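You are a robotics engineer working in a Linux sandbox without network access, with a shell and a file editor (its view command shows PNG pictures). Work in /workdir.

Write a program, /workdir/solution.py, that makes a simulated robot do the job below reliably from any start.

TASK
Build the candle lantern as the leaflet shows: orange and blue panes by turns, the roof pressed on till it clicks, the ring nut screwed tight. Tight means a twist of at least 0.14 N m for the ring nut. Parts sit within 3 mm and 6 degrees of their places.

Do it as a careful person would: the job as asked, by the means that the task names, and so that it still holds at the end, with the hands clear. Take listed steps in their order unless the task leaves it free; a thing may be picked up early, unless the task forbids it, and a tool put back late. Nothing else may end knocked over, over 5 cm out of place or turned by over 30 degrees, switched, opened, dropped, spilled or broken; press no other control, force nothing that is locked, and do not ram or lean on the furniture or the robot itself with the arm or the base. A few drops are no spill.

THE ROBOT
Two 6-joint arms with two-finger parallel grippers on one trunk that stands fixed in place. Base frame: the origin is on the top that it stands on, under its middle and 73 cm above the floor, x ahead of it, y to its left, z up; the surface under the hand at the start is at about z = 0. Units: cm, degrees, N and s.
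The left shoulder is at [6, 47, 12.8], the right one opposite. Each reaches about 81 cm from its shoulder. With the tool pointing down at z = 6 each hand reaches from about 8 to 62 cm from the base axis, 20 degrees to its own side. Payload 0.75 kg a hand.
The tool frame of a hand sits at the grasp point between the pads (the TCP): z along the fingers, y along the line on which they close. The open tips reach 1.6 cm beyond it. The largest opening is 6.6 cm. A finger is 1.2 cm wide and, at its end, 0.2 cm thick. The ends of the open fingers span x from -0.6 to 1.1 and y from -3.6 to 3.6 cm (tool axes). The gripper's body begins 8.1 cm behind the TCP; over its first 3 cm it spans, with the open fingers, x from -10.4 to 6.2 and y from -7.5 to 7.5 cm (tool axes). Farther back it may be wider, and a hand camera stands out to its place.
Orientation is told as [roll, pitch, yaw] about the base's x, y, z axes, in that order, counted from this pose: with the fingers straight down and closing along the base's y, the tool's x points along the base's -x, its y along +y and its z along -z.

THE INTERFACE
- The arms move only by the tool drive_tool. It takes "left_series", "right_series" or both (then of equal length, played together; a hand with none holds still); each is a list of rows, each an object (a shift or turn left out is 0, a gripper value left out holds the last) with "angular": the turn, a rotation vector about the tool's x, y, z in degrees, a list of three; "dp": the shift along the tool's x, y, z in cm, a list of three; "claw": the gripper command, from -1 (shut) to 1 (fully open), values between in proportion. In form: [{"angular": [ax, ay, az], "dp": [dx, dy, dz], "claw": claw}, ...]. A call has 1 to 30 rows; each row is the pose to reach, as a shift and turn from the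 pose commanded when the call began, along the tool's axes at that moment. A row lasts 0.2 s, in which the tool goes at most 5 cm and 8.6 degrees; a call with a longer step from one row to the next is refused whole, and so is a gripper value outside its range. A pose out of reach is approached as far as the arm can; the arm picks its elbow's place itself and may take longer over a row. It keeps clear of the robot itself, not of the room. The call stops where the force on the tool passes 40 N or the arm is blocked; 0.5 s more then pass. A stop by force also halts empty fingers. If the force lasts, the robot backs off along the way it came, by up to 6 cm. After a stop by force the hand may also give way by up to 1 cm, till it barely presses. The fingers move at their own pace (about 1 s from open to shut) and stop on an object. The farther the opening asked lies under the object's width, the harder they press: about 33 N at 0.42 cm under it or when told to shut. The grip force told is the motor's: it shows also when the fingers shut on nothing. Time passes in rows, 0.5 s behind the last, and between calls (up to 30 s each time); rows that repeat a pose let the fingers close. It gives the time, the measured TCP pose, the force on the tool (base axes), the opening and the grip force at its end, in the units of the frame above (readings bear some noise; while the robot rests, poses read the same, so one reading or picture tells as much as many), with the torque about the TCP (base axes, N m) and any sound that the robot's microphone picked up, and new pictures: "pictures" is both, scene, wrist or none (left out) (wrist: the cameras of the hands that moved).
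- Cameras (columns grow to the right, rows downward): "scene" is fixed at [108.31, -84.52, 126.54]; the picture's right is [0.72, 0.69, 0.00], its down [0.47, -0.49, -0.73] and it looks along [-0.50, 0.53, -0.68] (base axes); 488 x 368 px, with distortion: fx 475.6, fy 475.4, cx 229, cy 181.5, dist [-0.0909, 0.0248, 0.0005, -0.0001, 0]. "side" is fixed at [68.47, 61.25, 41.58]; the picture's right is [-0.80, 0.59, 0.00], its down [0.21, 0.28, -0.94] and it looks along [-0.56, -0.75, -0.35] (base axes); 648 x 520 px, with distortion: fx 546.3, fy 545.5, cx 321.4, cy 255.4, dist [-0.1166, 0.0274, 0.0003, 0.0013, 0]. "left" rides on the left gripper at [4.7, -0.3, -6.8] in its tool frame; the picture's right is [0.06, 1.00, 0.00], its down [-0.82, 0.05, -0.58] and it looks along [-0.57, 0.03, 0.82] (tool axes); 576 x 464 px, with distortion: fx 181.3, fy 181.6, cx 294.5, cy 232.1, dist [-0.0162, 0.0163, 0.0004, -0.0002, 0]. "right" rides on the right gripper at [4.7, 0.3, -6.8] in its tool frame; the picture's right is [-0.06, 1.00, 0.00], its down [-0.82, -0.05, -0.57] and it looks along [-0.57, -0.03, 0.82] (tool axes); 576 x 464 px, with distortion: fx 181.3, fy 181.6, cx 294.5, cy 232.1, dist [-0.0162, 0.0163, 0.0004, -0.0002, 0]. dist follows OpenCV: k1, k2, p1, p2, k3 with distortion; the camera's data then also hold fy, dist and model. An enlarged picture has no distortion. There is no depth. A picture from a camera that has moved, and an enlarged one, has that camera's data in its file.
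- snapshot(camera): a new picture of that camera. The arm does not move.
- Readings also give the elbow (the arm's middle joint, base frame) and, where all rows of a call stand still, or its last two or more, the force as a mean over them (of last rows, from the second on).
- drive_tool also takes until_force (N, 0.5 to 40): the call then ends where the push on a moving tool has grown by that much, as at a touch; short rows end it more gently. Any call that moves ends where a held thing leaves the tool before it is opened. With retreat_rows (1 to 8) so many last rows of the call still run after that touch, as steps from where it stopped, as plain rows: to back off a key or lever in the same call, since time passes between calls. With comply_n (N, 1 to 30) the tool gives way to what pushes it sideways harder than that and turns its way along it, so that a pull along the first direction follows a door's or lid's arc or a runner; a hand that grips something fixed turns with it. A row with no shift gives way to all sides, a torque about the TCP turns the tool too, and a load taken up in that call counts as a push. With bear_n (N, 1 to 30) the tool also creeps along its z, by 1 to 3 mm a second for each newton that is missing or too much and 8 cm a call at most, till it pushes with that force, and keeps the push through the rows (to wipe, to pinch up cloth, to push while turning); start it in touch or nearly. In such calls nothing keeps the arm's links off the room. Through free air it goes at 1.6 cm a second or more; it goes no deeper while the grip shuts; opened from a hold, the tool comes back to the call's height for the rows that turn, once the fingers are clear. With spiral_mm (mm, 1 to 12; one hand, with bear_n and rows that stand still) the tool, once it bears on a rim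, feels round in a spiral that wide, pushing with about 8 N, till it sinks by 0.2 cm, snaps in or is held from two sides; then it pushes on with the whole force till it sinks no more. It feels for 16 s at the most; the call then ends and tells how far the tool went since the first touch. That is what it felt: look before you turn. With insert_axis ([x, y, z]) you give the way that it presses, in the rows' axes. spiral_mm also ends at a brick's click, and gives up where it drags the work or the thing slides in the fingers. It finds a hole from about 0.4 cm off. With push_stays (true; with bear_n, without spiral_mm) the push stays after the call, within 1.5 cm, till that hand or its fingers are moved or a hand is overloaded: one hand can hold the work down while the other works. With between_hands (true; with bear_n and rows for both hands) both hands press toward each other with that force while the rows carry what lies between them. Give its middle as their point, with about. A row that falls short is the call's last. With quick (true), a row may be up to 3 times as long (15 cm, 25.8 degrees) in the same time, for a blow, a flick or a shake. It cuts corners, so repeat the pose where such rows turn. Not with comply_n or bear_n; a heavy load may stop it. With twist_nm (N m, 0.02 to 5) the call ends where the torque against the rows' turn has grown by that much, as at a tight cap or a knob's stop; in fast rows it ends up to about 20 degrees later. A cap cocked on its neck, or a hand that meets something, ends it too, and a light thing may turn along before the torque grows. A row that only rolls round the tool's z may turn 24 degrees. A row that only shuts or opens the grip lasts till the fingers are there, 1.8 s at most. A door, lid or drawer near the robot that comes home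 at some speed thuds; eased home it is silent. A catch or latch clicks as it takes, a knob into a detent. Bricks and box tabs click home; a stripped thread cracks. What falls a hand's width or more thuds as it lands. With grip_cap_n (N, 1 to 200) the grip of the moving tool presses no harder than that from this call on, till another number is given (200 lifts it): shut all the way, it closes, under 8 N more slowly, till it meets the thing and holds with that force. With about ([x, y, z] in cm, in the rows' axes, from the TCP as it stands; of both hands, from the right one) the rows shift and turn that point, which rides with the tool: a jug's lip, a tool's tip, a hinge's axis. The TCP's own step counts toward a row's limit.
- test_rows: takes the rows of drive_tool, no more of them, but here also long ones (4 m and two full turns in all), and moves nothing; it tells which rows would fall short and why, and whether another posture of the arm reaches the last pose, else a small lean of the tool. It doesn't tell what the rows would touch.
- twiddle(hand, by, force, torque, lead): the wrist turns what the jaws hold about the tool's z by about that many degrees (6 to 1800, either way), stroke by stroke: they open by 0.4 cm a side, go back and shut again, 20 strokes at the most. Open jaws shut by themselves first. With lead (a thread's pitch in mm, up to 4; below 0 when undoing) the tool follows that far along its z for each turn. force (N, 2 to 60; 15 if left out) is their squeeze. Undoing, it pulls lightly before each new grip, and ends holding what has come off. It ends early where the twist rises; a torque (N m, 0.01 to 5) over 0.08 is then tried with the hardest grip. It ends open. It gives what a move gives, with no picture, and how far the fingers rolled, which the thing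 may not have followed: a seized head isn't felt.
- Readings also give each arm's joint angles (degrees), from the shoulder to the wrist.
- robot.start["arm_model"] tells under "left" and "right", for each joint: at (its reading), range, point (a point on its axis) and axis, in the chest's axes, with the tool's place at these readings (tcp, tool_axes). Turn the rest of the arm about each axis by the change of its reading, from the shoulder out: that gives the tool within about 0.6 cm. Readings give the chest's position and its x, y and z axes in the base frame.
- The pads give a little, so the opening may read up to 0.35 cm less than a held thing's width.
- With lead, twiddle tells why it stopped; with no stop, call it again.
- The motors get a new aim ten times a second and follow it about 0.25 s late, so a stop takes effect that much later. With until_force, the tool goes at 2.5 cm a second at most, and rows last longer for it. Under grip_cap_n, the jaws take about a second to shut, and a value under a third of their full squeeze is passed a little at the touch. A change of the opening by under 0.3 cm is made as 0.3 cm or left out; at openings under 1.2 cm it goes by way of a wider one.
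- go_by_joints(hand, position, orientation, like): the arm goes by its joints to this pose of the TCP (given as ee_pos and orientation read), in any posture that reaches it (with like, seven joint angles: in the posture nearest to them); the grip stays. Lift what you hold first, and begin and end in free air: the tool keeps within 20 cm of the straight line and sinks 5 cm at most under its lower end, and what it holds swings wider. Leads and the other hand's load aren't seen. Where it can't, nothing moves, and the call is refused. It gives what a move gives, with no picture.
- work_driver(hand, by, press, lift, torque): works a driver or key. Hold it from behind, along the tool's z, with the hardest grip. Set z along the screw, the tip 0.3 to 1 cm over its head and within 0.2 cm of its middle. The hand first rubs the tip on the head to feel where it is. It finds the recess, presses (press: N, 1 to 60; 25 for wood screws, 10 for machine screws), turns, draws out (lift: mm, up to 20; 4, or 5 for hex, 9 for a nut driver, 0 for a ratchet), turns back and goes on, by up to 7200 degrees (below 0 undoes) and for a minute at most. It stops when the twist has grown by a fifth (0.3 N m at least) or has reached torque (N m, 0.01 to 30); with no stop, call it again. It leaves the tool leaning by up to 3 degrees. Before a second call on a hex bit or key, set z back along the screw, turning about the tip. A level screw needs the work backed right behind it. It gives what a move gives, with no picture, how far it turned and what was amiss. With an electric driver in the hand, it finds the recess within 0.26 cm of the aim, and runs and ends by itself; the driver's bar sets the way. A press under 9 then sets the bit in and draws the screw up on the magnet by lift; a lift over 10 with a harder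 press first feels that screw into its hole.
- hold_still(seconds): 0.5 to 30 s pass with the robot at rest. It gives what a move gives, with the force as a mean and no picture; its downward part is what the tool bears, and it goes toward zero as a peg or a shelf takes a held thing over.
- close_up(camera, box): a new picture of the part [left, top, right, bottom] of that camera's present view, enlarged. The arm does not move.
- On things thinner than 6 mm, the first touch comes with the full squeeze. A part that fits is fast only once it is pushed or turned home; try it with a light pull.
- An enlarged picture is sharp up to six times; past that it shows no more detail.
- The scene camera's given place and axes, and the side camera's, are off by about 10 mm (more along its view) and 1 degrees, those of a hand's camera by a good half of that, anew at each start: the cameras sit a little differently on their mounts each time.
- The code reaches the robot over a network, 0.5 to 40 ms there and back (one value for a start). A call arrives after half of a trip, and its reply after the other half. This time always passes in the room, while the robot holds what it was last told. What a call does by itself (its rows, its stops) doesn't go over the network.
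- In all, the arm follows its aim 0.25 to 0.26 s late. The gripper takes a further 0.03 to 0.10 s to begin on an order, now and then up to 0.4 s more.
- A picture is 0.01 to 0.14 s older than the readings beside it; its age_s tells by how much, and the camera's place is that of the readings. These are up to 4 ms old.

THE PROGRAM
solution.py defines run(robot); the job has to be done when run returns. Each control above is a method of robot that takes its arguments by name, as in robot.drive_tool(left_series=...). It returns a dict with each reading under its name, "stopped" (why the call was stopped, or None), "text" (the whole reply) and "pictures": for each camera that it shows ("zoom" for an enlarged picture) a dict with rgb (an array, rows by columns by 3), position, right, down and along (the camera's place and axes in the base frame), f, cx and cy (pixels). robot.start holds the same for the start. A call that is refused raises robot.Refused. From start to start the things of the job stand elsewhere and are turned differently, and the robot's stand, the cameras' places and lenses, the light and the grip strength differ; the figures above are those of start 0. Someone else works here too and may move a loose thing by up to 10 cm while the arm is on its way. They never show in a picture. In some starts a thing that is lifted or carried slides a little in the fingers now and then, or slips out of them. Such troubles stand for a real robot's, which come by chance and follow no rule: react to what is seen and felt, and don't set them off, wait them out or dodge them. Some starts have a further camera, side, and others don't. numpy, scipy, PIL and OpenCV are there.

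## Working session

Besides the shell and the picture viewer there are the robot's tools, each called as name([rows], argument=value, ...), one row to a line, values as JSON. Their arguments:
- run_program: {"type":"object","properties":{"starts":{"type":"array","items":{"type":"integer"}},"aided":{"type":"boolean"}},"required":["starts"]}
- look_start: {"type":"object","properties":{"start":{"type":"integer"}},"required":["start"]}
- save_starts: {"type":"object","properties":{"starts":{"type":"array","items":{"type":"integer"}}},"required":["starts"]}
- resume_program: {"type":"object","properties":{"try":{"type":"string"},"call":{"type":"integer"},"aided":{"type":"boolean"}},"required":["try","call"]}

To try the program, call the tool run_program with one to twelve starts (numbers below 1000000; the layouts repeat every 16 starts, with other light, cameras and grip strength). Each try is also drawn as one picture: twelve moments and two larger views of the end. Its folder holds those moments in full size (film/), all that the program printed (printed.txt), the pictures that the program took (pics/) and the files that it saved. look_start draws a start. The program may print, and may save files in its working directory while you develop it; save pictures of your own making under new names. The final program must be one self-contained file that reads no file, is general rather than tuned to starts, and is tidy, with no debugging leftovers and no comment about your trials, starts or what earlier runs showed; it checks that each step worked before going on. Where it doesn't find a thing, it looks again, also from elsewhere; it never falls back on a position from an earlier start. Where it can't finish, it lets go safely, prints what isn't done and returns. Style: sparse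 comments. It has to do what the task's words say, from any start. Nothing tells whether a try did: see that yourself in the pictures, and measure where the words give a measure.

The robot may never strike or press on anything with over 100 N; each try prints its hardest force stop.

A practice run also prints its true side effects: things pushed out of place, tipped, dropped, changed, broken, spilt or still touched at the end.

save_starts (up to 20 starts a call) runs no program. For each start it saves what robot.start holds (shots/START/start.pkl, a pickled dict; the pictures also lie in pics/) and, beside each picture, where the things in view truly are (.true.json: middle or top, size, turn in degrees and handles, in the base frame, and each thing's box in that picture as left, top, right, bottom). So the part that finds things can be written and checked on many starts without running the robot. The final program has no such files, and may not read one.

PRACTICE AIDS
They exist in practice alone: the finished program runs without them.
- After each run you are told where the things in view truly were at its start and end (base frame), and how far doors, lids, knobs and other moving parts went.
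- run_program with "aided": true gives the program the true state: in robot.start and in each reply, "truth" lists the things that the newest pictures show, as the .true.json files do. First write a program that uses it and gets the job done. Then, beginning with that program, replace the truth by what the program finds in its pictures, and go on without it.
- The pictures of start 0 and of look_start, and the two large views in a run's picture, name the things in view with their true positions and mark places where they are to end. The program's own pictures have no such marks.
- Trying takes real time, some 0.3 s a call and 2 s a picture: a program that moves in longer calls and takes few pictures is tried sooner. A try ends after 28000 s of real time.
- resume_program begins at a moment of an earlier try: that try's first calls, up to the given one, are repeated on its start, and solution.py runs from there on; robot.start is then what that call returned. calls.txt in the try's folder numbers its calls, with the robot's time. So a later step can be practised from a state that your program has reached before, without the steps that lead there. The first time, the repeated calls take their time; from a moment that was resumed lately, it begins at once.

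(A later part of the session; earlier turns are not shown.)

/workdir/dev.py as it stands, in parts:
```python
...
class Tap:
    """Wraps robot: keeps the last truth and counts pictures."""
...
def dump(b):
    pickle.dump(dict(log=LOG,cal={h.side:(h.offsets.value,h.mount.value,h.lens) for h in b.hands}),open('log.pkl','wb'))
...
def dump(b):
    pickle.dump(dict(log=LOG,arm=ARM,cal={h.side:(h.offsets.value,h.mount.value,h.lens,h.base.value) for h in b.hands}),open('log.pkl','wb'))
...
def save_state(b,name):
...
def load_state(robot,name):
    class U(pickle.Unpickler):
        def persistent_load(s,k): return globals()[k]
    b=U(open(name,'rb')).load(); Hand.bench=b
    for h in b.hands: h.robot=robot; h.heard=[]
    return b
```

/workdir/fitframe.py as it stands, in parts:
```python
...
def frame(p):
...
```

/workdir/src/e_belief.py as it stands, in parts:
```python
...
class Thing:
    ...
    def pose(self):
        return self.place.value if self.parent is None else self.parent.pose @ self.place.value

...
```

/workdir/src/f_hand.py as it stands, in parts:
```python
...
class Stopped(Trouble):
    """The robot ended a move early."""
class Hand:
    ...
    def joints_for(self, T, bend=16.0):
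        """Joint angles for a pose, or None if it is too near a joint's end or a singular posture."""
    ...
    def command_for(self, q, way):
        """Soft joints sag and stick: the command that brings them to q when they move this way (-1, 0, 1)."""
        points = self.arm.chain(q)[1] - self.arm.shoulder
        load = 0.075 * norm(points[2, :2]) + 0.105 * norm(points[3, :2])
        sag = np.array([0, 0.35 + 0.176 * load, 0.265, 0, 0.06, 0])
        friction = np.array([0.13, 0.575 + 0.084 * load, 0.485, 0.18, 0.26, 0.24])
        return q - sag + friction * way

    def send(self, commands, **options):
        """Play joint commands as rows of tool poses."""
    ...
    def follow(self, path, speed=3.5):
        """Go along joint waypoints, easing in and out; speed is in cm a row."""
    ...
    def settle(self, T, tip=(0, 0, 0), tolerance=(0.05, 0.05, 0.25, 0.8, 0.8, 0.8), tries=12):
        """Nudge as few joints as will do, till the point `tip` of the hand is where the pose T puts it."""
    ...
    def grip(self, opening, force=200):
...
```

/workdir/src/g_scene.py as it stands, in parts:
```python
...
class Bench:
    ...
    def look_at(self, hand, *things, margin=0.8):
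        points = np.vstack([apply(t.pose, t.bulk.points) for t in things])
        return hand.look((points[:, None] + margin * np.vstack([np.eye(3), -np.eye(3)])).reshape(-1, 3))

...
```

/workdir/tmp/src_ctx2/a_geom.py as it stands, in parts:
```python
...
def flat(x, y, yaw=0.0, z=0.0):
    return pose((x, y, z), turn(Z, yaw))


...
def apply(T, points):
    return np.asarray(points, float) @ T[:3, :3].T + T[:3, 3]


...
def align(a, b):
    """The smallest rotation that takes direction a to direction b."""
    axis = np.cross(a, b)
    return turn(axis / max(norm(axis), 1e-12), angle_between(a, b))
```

View /workdir/tmp/m.png

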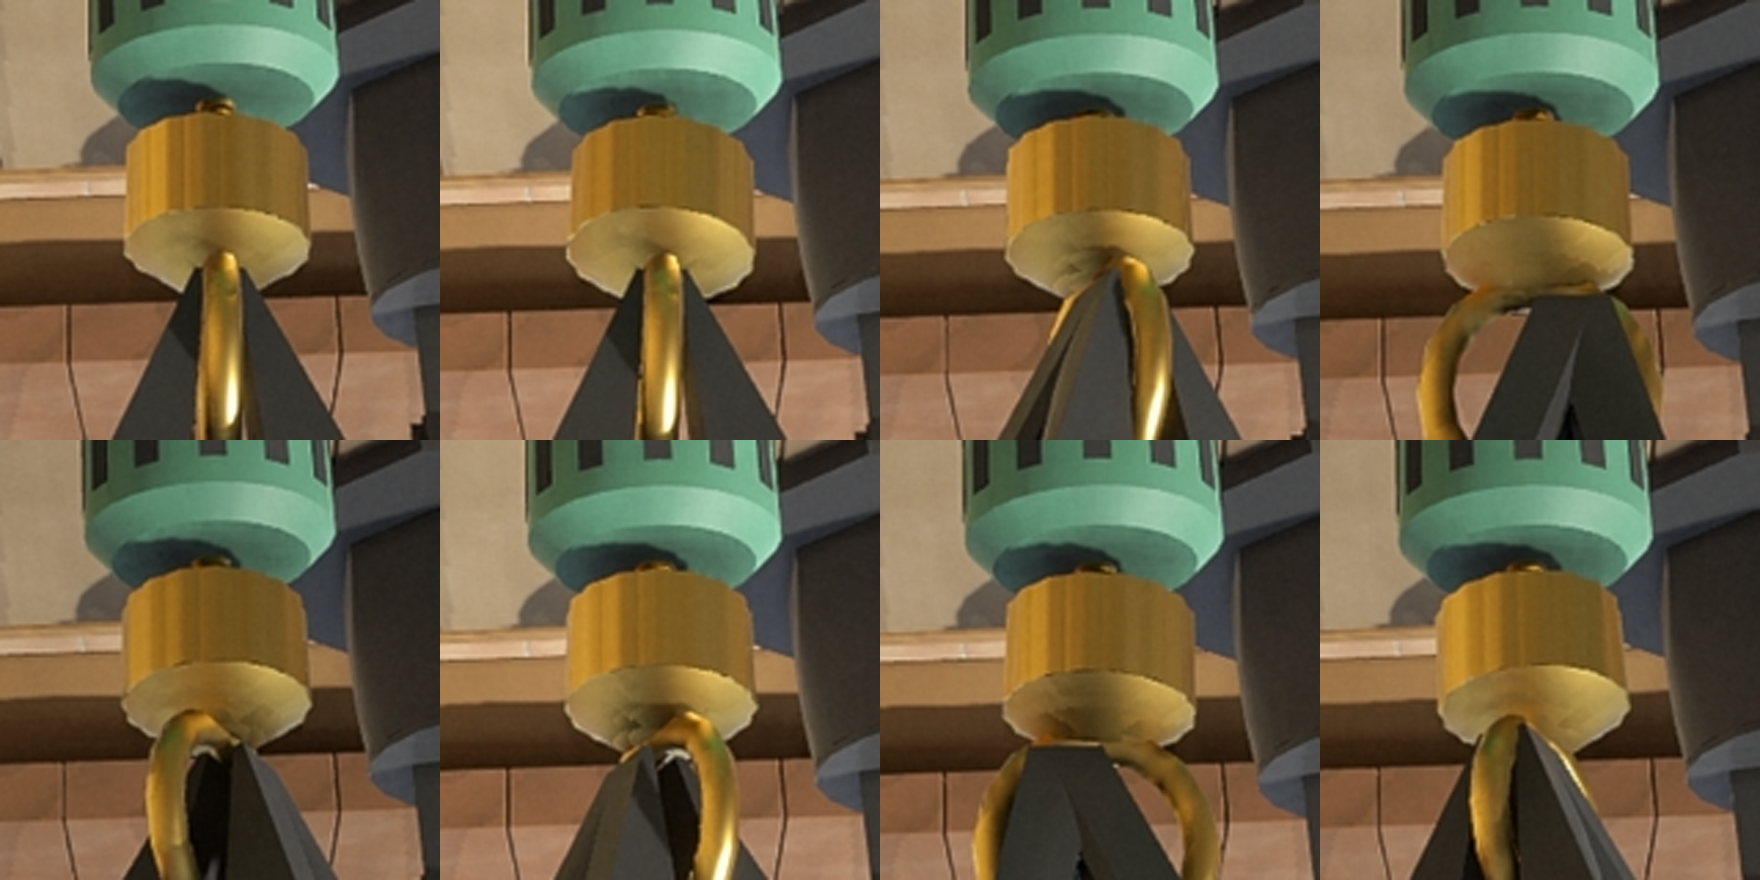

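```bash
cd /workdir && cat > solution.py <<'E'
import sys; sys.path.insert(0,'/workdir')
from dev import *
def nut_truth(robot): return [(t['centre'],t['foot_top_z'],t['yaw'],t['tilt']) for t in robot.truth if t['name'] in('ring nut',)]+[t['yaw'] for t in robot.truth if t['name']=='lantern roof']
def run(robot):
    robot=Tap(robot); b=load_state(robot,'/workdir/runs/017_start3/nut2.pkl')
    try:
        nut=b.nut; hand=b.left; seat=flat(0,0,0,10.7+CHIMNEY_TOP)
        def st(tag,pic=True):
            if pic: b.look_at(b.right,b.roof,margin=0)
            print(tag,'q5 %.1f lag %.2f'%(hand.q[5],hand.aim[5]-hand.q[5]),(inv(b.frame.pose@seat)@hand.pose)[:3,3],hand.force,'Tz %.2f'%hand.torque[2],'op',hand.opening,nut_truth(robot) if pic else '',hand.heard)
        for k in range(12):
            hand.grip(4.6); st('open',k<2)
            q=hand.q-ROLL*180; hand.follow([q])
            T=hand.pose.copy(); T[:3,3]=apply(b.frame.pose@seat,(0,0,3.8+.5-.05*k)); T[:3,:3]=align(T[:3,2],-Z)@T[:3,:3]
            hand.settle(T,tolerance=(.05,.05,.08,1,1,1)); hand.grip(0); st('shut',k<2)
            hand.send([hand.aim+ROLL*5*i for i in list(range(1,37))+[36,36]],twist_nm=.12); st('roll')
        save_state(b,'nut3.pkl')
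    except Exception: traceback.print_exc(file=sys.stdout); st('end'); save_state(b,'nut3.pkl')
    dump(b)
E
tail -1 runs/017_start3/calls.txt
```

```text
365 565.6 s close_up
```

resume_program(try="017_start3", call=365, aided=true)

```text
start 3: the program ran to its end; ended at 854 s after 171 calls; force stops 0; side effects: lamp eye is still touched; picture: runs/018_start3/film.png
truly, at the start (base frame, cm): lantern frame middle [23.5, -7.3, 5.8], turned -1.0 degrees; candle holder middle [9.4, -12.5, 2.6], turned 0.0 degrees; short candle middle [31.2, 7.0, 2.9], turned -57.0 degrees; orange pane middle [18.4, -39.7, 5.6], turned 163.0 degrees; orange pane middle [19.6, -35.9, 5.6], turned 163.0 degrees; orange pane middle [20.7, -32.1, 5.6], turned 163.0 degrees; blue pane middle [24.7, 17.7, 5.6], turned -167.0 degrees; blue pane middle [23.8, 21.6, 5.6], turned -167.0 degrees; blue pane middle [22.9, 25.5, 5.6], turned -167.0 degrees; lantern roof middle [4.5, 15.5, 4.2], turned 179.0 degrees; ring nut middle [15.4, -24.4, 1.4], turned -23.0 degrees; pane holder middle [23.8, 21.5, 1.3], turned 103.0 degrees; pane holder middle [19.6, -35.8, 1.3], turned 73.0 degrees
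truly, at the end (base frame, cm): lantern frame middle [18.1, 4.2, 5.8], turned -4.0 degrees; orange pane middle [17.7, -1.5, 6.4], turned 176.0 degrees; orange pane middle [23.2, 6.7, 6.4], turned -64.0 degrees; blue pane middle [22.8, 1.0, 6.4], turned 56.0 degrees; blue pane middle [18.4, 9.9, 6.4], turned 176.0 degrees; blue pane middle [12.9, 1.7, 6.4], turned 116.0 degrees; lantern roof middle [18.1, 4.2, 14.9], turned 177.0 degrees; ring nut middle [18.1, 4.2, 20.6], turned -52.0 degrees; pane holder middle [23.7, 21.6, 1.3], turned 103.0 degrees; pane holder middle [19.6, -35.7, 1.3], turned 71.0 degrees; leaflet middle [-16.9, -8.3, 13.3], turned 89.0 degrees
oll q5 166.0 lag 0.55 [0.07 0.13 3.98] [-0.8  1.5 -0.1] Tz 0.07 op 0.38 [([18.1, 4.2, 20.9], [18.4, 23.4], -60.0, 0), 177.0] []
open q5 166.2 lag -0.18 [0.09 0.08 3.99] [ 1.7  1.3 -0.6] Tz -0.06 op 4.6  []
shut q5 -13.6 lag 0.04 [0.05 0.1  4.07] [ 0.3 -0.4  0.6] Tz 0.01 op 0.42  []
roll q5 165.8 lag 0.67 [0.02 0.01 3.95] [ 1.6 -3.9  0.6] Tz 0.05 op 0.42 [([18.1, 4.2, 20.8], [18.4, 23.3], 124.0, 0), 177.0] []
open q5 165.9 lag -0.11 [ 0.05 -0.01  3.98] [ 0.3  0.3 -0.5] Tz -0.01 op 4.56  []
shut q5 -14.0 lag 0.05 [0.02 0.09 3.98] [ 0.2 -4.2  0.3] Tz 0.05 op 0.42  []
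roll q5 165.8 lag 0.24 [0.01 0.01 3.93] [-0.1 -5.7 -0.5] Tz 0.05 op 0.42 [([18.1, 4.2, 20.8], [18.3, 23.3], -56.0, 0), 177.0] []
open q5 165.8 lag 0.03 [ 0.02 -0.03  3.95] [ 1.3  0.8 -0.2] Tz 0.02 op 4.56  []
shut q5 -14.3 lag -0.02 [0.   0.08 3.92] [ 0.6 -1.6 -0.3] Tz 0.00 op 0.42  []
roll q5 165.3 lag 0.37 [0.02 0.07 3.85] [ 1.  -2.8  0.4] Tz 0.03 op 0.42 [([18.1, 4.2, 20.7], [18.3, 23.2], 123.0, 0), 177.0] []
open q5 165.4 lag -0.07 [0.02 0.05 3.7 ] [ 1.  -4.3  1.6] Tz 0.02 op 4.56  []
shut q5 -14.6 lag 0.05 [0.   0.05 3.82] [0.1 0.1 0.1] Tz -0.03 op 0.38  []
roll q5 164.9 lag 0.57 [0.06 0.09 3.74] [ 0.4 -2.2  0.6] Tz 0.04 op 0.38 [([18.1, 4.2, 20.7], [18.2, 23.2], -58.0, 0), 177.0] []
open q5 165.1 lag -0.19 [0.03 0.08 3.53] [ 0.4 -4.6  2.5] Tz 0.05 op 4.64  []
shut q5 -15.0 lag 0.01 [-0.03  0.05  3.77] [ 1.6 -1.4  0.6] Tz -0.04 op 0.38  []
roll q5 164.2 lag 0.81 [0.03 0.12 3.71] [-0.8  0.5  0.1] Tz 0.03 op 0.38 [([18.1, 4.2, 20.6], [18.2, 23.1], 122.0, 0), 177.0] []
open q5 164.2 lag -0.09 [0.   0.14 3.74] [-0.6 -0.3 -0.9] Tz -0.01 op 4.64  []
shut q5 -15.8 lag 0.04 [-0.03  0.06  3.75] [ 0.  -1.7 -0.4] Tz -0.03 op 0.38  []
Traceback (most recent call last):
  File "solution.py", line 16, in run
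    hand.send([hand.aim+ROLL*5*i for i in list(range(1,37))+[36,36]],twist_nm=.12); st('roll')
    ~~~~~~~~~^^^^^^^^^^^^^^^^^^^^^^^^^^^^^^^^^^^^^^^^^^^^^^^^^^^^^^^^^^^^^^^^^^^^^
  File "/workdir/dev.py", line 70, in _logsend
    try: return _send(self,commands,**kw)
                ~~~~~^^^^^^^^^^^^^^^^^^^^
  File "/workdir/src/f_hand.py", line 136, in send
    raise Stopped(f"the {self.side} arm {reply['stopped']}")
dev.Stopped: the left arm stopped in row 6 (left hand): the torque grew by the amount asked; the commanded pose is now the measured one
end q5 159.8 lag 0.00 [0.07 0.11 3.68] [-0.6  1.5 -0.4] Tz -0.03 op 0.38 [([18.1, 4.2, 20.6], [18.1, 23.1], -52.0, 0), 177.0] []
STATE nut3.pkl call 171
```

```bash
cd /workdir && head -18 runs/018_start3/printed.txt | cut -c1-170; tail -3 runs/018_start3/calls.txt
```

```text
open q5 168.2 lag -0.09 [-0.7  -0.22  4.09] [ 1.  -5.7  2.4] Tz 0.00 op 4.56 [([18.2, 4.1, 21.2], [18.7, 23.6], -64.0, 0), 178.0] []
shut q5 -11.7 lag -0.01 [-0.03  0.01  4.09] [ 1.9 -4.3  3.9] Tz -0.02 op 0.42 [([18.2, 4.1, 21.2], [18.7, 23.7], -62.0, 0), 178.0] []
roll q5 167.8 lag 0.53 [-0.12  0.03  4.06] [ 0.5 -2.9 -0.1] Tz 0.04 op 0.42 [([18.1, 4.2, 21.1], [18.7, 23.6], 119.0, 0), 177.0] []
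open q5 167.8 lag -0.05 [-0.05 -0.01  4.1 ] [ 0.6 -0.3  0. ] Tz 0.00 op 4.56 [([18.1, 4.2, 21.1], [18.7, 23.6], 119.0, 0), 177.0] []
shut q5 -12.2 lag -0.02 [-0.07  0.05  4.27] [ 0.6 -3.6  0.2] Tz 0.01 op 0.38 [([18.1, 4.2, 21.1], [18.7, 23.6], 116.0, 0), 177.0] []
roll q5 166.9 lag 0.91 [0.03 0.14 4.26] [-0.3 -1.5 -0.2] Tz 0.03 op 0.38 [([18.1, 4.2, 21.1], [18.6, 23.6], -61.0, 0), 177.0] []
open q5 167.0 lag -0.12 [0.01 0.08 4.25] [ 0.2 -1.   0. ] Tz -0.05 op 4.64  []
shut q5 -12.8 lag 0.02 [-0.13  0.    4.14] [ 0.2 -4.5  4. ] Tz -0.01 op 0.38  []
roll q5 166.7 lag 0.48 [0.08 0.17 4.09] [-1.1  0.7  1.3] Tz 0.05 op 0.38 [([18.1, 4.2, 21.0], [18.6, 23.5], 119.0, 0), 177.0] []
open q5 166.8 lag -0.08 [0.01 0.13 4.06] [ 1.1 -1.8  0. ] Tz 0.01 op 4.52  []
shut q5 -13.0 lag 0.00 [-0.03  0.05  4.04] [ 0.9 -3.6 -0.3] Tz 0.01 op 0.42  []
roll q5 166.4 lag 0.63 [0.04 0.09 3.98] [-0.4 -2.2  0.3] Tz 0.05 op 0.42 [([18.1, 4.2, 21.0], [18.5, 23.5], -60.0, 0), 177.0] []
open q5 166.7 lag -0.31 [0.07 0.14 3.98] [ 0.2 -2.3  1.1] Tz -0.01 op 4.6  []
shut q5 -13.2 lag 0.11 [-0.11  0.03  4.  ] [ 2.2 -6.9  2. ] Tz 0.02 op 0.42  []
roll q5 166.3 lag 0.56 [0.1  0.17 3.95] [-1.2  1.  -0.1] Tz 0.03 op 0.42 [([18.1, 4.2, 20.9], [18.5, 23.4], 120.0, 0), 177.0] []
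open q5 166.4 lag -0.11 [0.06 0.1  3.94] [ 2.3 -1.9  0.8] Tz 0.00 op 4.6  []
shut q5 -13.4 lag -0.06 [-0.04 -0.01  4.05] [ 1.3 -4.3 -0.3] Tz -0.04 op 0.38  []
roll q5 166.0 lag 0.55 [0.07 0.13 3.98] [-0.8  1.5 -0.1] Tz 0.07 op 0.38 [([18.1, 4.2, 20.9], [18.4, 23.4], -60.0, 0), 177.0] []
534 852.3 s drive_tool
535 854.4 s drive_tool
536 854.4 s close_up
```

```bash
cd /workdir && cat > solution.py <<'E'
import sys; sys.path.insert(0,'/workdir')
from dev import *
def nut_truth(robot): return [(t['foot_top_z'],t['yaw'],t['tilt']) for t in robot.truth if t['name'] in('ring nut',)]+[t['yaw'] for t in robot.truth if t['name']=='lantern roof']
def run(robot):
    robot=Tap(robot); b=load_state(robot,'/workdir/runs/018_start3/nut3.pkl')
    try:
        nut=b.nut; hand=b.left; seat=flat(0,0,0,10.7+CHIMNEY_TOP)
        def st(tag,pic=True):
            if pic: b.look_at(b.right,b.roof,margin=0)
            print(tag,'q5 %.1f lag %.2f'%(hand.q[5],hand.aim[5]-hand.q[5]),(inv(b.frame.pose@seat)@hand.pose)[:3,3],hand.force,'Tz %.2f'%hand.torque[2],'op',hand.opening,nut_truth(robot) if pic else '',hand.heard)
        hand.grip(4.6); hand.follow([hand.q-ROLL*180]); hand.grip(0); st('shut')
        for k in range(14): hand.send([hand.aim+ROLL*1.5]*3); st('t',k%3==2)
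        T=hand.pose
        for d in (.4,.8,1.2): hand.send([hand.command_for(hand.joints_for(pose(-Z*d)@T),SHOULDER)]*3); st('press',False)
        for k in range(20): hand.send([hand.aim+ROLL*2]*3); st('t',k%3==2)
    except Exception: traceback.print_exc(file=sys.stdout); st('end')
    dump(b)
E
```

```text
(no output)
```

resume_program(try="018_start3", call=536, aided=true)

```text
start 3: the program ran to its end; ended at 907 s after 54 calls; force stops 0; side effects: lamp eye is still touched; picture: runs/019_start3/film.png
truly, at the start (base frame, cm): lantern frame middle [23.5, -7.3, 5.8], turned -1.0 degrees; candle holder middle [9.4, -12.5, 2.6], turned 0.0 degrees; short candle middle [31.2, 7.0, 2.9], turned -57.0 degrees; orange pane middle [18.4, -39.7, 5.6], turned 163.0 degrees; orange pane middle [19.6, -35.9, 5.6], turned 163.0 degrees; orange pane middle [20.7, -32.1, 5.6], turned 163.0 degrees; blue pane middle [24.7, 17.7, 5.6], turned -167.0 degrees; blue pane middle [23.8, 21.6, 5.6], turned -167.0 degrees; blue pane middle [22.9, 25.5, 5.6], turned -167.0 degrees; lantern roof middle [4.5, 15.5, 4.2], turned 179.0 degrees; ring nut middle [15.4, -24.4, 1.4], turned -23.0 degrees; pane holder middle [23.8, 21.5, 1.3], turned 103.0 degrees; pane holder middle [19.6, -35.8, 1.3], turned 73.0 degrees
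truly, at the end (base frame, cm): lantern frame middle [18.3, 4.5, 5.8], turned -27.0 degrees; orange pane middle [15.7, -0.7, 6.4], turned 153.0 degrees; orange pane middle [24.0, 4.7, 6.4], turned -87.0 degrees; blue pane middle [21.4, -0.4, 6.4], turned 33.0 degrees; blue pane middle [20.9, 9.6, 6.4], turned 153.0 degrees; lantern roof middle [18.3, 4.5, 14.9], turned 153.0 degrees; ring nut middle [18.3, 4.5, 20.6], turned -88.0 degrees; pane holder middle [23.7, 21.6, 1.3], turned 103.0 degrees; pane holder middle [19.6, -35.7, 1.3], turned 71.0 degrees; leaflet middle [-16.9, -8.3, 13.3], turned 89.0 degrees
9.5 lag 1.10 [-0.06  0.08  4.05] [ 0.1 -3.8 -1.6] Tz 0.27 op 0.11  []
t q5 -8.5 lag 1.55 [-0.06  0.09  4.05] [ 0.5 -2.7 -2.2] Tz 0.30 op 0.11 [([18.1, 23.1], -65.0, 0), 176.0] []
t q5 -7.2 lag 1.73 [-0.02  0.07  4.06] [ 0.7 -0.8 -6.8] Tz 0.29 op 0.11  []
t q5 -5.9 lag 1.98 [-0.02  0.07  4.04] [ 1.2 -3.6 -0.9] Tz 0.44 op 0.11  []
t q5 -4.2 lag 1.79 [0.02 0.04 4.04] [ 1.3 -2.2 -2.1] Tz 0.40 op 0.11 [([18.1, 23.1], -68.0, 0), 173.0] []
t q5 -2.6 lag 1.68 [0.01 0.07 4.04] [-0.8 -0.4 -4.6] Tz 0.36 op 0.11  []
t q5 -1.1 lag 1.66 [0.06 0.03 4.03] [-0.6  1.  -5.7] Tz 0.31 op 0.11  []
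press q5 -1.5 lag 0.36 [0.05 0.02 4.02] [-0.9  2.2  7. ] Tz 0.17 op 0.11  []
press q5 -1.6 lag 0.46 [0.05 0.02 4.02] [-1.4  1.7 11.5] Tz 0.19 op 0.11  []
press q5 -1.5 lag 0.42 [0.04 0.01 4.01] [ 0.5 -0.7 13.4] Tz 0.15 op 0.11  []
t q5 -0.8 lag 1.72 [0.04 0.02 4.02] [-1.  -0.4  9.3] Tz 0.43 op 0.11  []
t q5 0.2 lag 2.66 [0.04 0.02 4.01] [-0.7 -1.4 10.2] Tz 0.59 op 0.15  []
t q5 2.0 lag 2.88 [0.03 0.03 4.01] [-0.8  0.   7.4] Tz 0.61 op 0.19 [([18.1, 23.0], -72.0, 0), 169.0] []
t q5 3.9 lag 2.99 [0.03 0.03 4.  ] [-1.5 -0.4  6.6] Tz 0.68 op 0.27  []
t q5 5.7 lag 3.17 [0.03 0.04 4.  ] [-1.8  0.3  7. ] Tz 0.66 op 0.3  []
t q5 7.6 lag 3.29 [0.02 0.03 4.  ] [-0.9  0.2  7. ] Tz 0.72 op 0.38 [([18.1, 23.0], -72.0, 0), 169.0] []
t q5 9.6 lag 3.31 [0.02 0.04 3.99] [-1.2 -0.9  6.9] Tz 0.73 op 0.46  []
t q5 11.4 lag 3.53 [0.01 0.04 3.99] [-0.5  0.3  6.4] Tz 0.75 op 0.49  []
t q5 13.5 lag 3.42 [-0.02  0.05  4.02] [ 0.  -0.3  6.9] Tz 0.80 op 0.61 [([18.1, 23.0], -72.0, 0), 169.0] []
t q5 15.4 lag 3.44 [-0.03  0.06  4.02] [-1.4 -2.8  8.3] Tz 0.79 op 0.65  []
t q5 17.4 lag 3.46 [-0.03  0.06  4.02] [-1.2 -1.4  7.2] Tz 0.87 op 0.72  []
t q5 19.7 lag 3.22 [-0.01  0.02  4.01] [-0.3 -0.7  7.4] Tz 0.72 op 0.72 [([18.1, 23.0], -74.0, 0), 167.0] []
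t q5 22.1 lag 2.80 [-0.01 -0.04  4.  ] [ 0.  -0.9  6.6] Tz 0.64 op 0.65  []
t q5 23.4 lag 3.51 [-0.01 -0.03  4.  ] [ 0.  -0.5  8.5] Tz 0.77 op 0.68  []
t q5 25.9 lag 3.01 [ 0.   -0.08  4.  ] [-1.7  0.1  7.4] Tz 0.80 op 0.68 [([18.1, 23.0], -82.0, 0), 159.0] []
t q5 27.3 lag 3.60 [ 0.   -0.08  4.  ] [-0.8  0.6  6.1] Tz 0.82 op 0.72  []
t q5 29.8 lag 3.07 [ 0.01 -0.08  3.98] [-0.1  0.   7.4] Tz 0.71 op 0.72  []
t q5 31.4 lag 3.51 [ 0.01 -0.08  3.98] [ 0.2 -0.5  7.5] Tz 0.85 op 0.76 [([18.1, 23.0], -85.0, 0), 156.0] []
t q5 33.8 lag 3.08 [ 0.02 -0.12  3.97] [ 0.  -0.1  7. ] Tz 0.69 op 0.72  []
t q5 35.3 lag 3.64 [ 0.01 -0.11  3.98] [-0.3 -0.3  7.7] Tz 0.89 op 0.8  []
```

```bash
cd /workdir && head -22 runs/019_start3/printed.txt | cut -c1-150
```

```text
shut q5 -20.7 lag 0.26 [-0.06  0.04  4.07] [ 1.4 -3.5 -2.1] Tz 0.08 op 0.11 [([18.1, 23.1], -53.0, 0), 177.0] []
t q5 -20.2 lag 1.27 [-0.06  0.05  4.07] [ 1.1 -3.  -2.7] Tz 0.20 op 0.11  []
t q5 -18.7 lag 1.25 [-0.06  0.05  4.06] [ 1.5 -3.9 -1.3] Tz 0.23 op 0.11  []
t q5 -17.1 lag 1.14 [-0.06  0.06  4.06] [ 1.  -3.5 -2.8] Tz 0.27 op 0.11 [([18.1, 23.1], -56.0, 0), 177.0] []
t q5 -15.7 lag 1.27 [-0.06  0.06  4.06] [ 0.4 -3.  -1.9] Tz 0.28 op 0.11  []
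t q5 -14.4 lag 1.46 [-0.06  0.07  4.06] [ 1.7 -3.5 -3.1] Tz 0.22 op 0.11  []
t q5 -12.9 lag 1.43 [-0.06  0.07  4.06] [ 0.7 -3.3 -2.7] Tz 0.28 op 0.11 [([18.1, 23.1], -60.0, 0), 176.0] []
t q5 -11.4 lag 1.46 [-0.06  0.08  4.06] [ 1.3 -1.2 -3.6] Tz 0.28 op 0.11  []
t q5 -9.5 lag 1.10 [-0.06  0.08  4.05] [ 0.1 -3.8 -1.6] Tz 0.27 op 0.11  []
t q5 -8.5 lag 1.55 [-0.06  0.09  4.05] [ 0.5 -2.7 -2.2] Tz 0.30 op 0.11 [([18.1, 23.1], -65.0, 0), 176.0] []
t q5 -7.2 lag 1.73 [-0.02  0.07  4.06] [ 0.7 -0.8 -6.8] Tz 0.29 op 0.11  []
t q5 -5.9 lag 1.98 [-0.02  0.07  4.04] [ 1.2 -3.6 -0.9] Tz 0.44 op 0.11  []
t q5 -4.2 lag 1.79 [0.02 0.04 4.04] [ 1.3 -2.2 -2.1] Tz 0.40 op 0.11 [([18.1, 23.1], -68.0, 0), 173.0] []
t q5 -2.6 lag 1.68 [0.01 0.07 4.04] [-0.8 -0.4 -4.6] Tz 0.36 op 0.11  []
t q5 -1.1 lag 1.66 [0.06 0.03 4.03] [-0.6  1.  -5.7] Tz 0.31 op 0.11  []
press q5 -1.5 lag 0.36 [0.05 0.02 4.02] [-0.9  2.2  7. ] Tz 0.17 op 0.11  []
press q5 -1.6 lag 0.46 [0.05 0.02 4.02] [-1.4  1.7 11.5] Tz 0.19 op 0.11  []
press q5 -1.5 lag 0.42 [0.04 0.01 4.01] [ 0.5 -0.7 13.4] Tz 0.15 op 0.11  []
t q5 -0.8 lag 1.72 [0.04 0.02 4.02] [-1.  -0.4  9.3] Tz 0.43 op 0.11  []
t q5 0.2 lag 2.66 [0.04 0.02 4.01] [-0.7 -1.4 10.2] Tz 0.59 op 0.15  []
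t q5 2.0 lag 2.88 [0.03 0.03 4.01] [-0.8  0.   7.4] Tz 0.61 op 0.19 [([18.1, 23.0], -72.0, 0), 169.0] []
t q5 3.9 lag 2.99 [0.03 0.03 4.  ] [-1.5 -0.4  6.6] Tz 0.68 op 0.27  []
```

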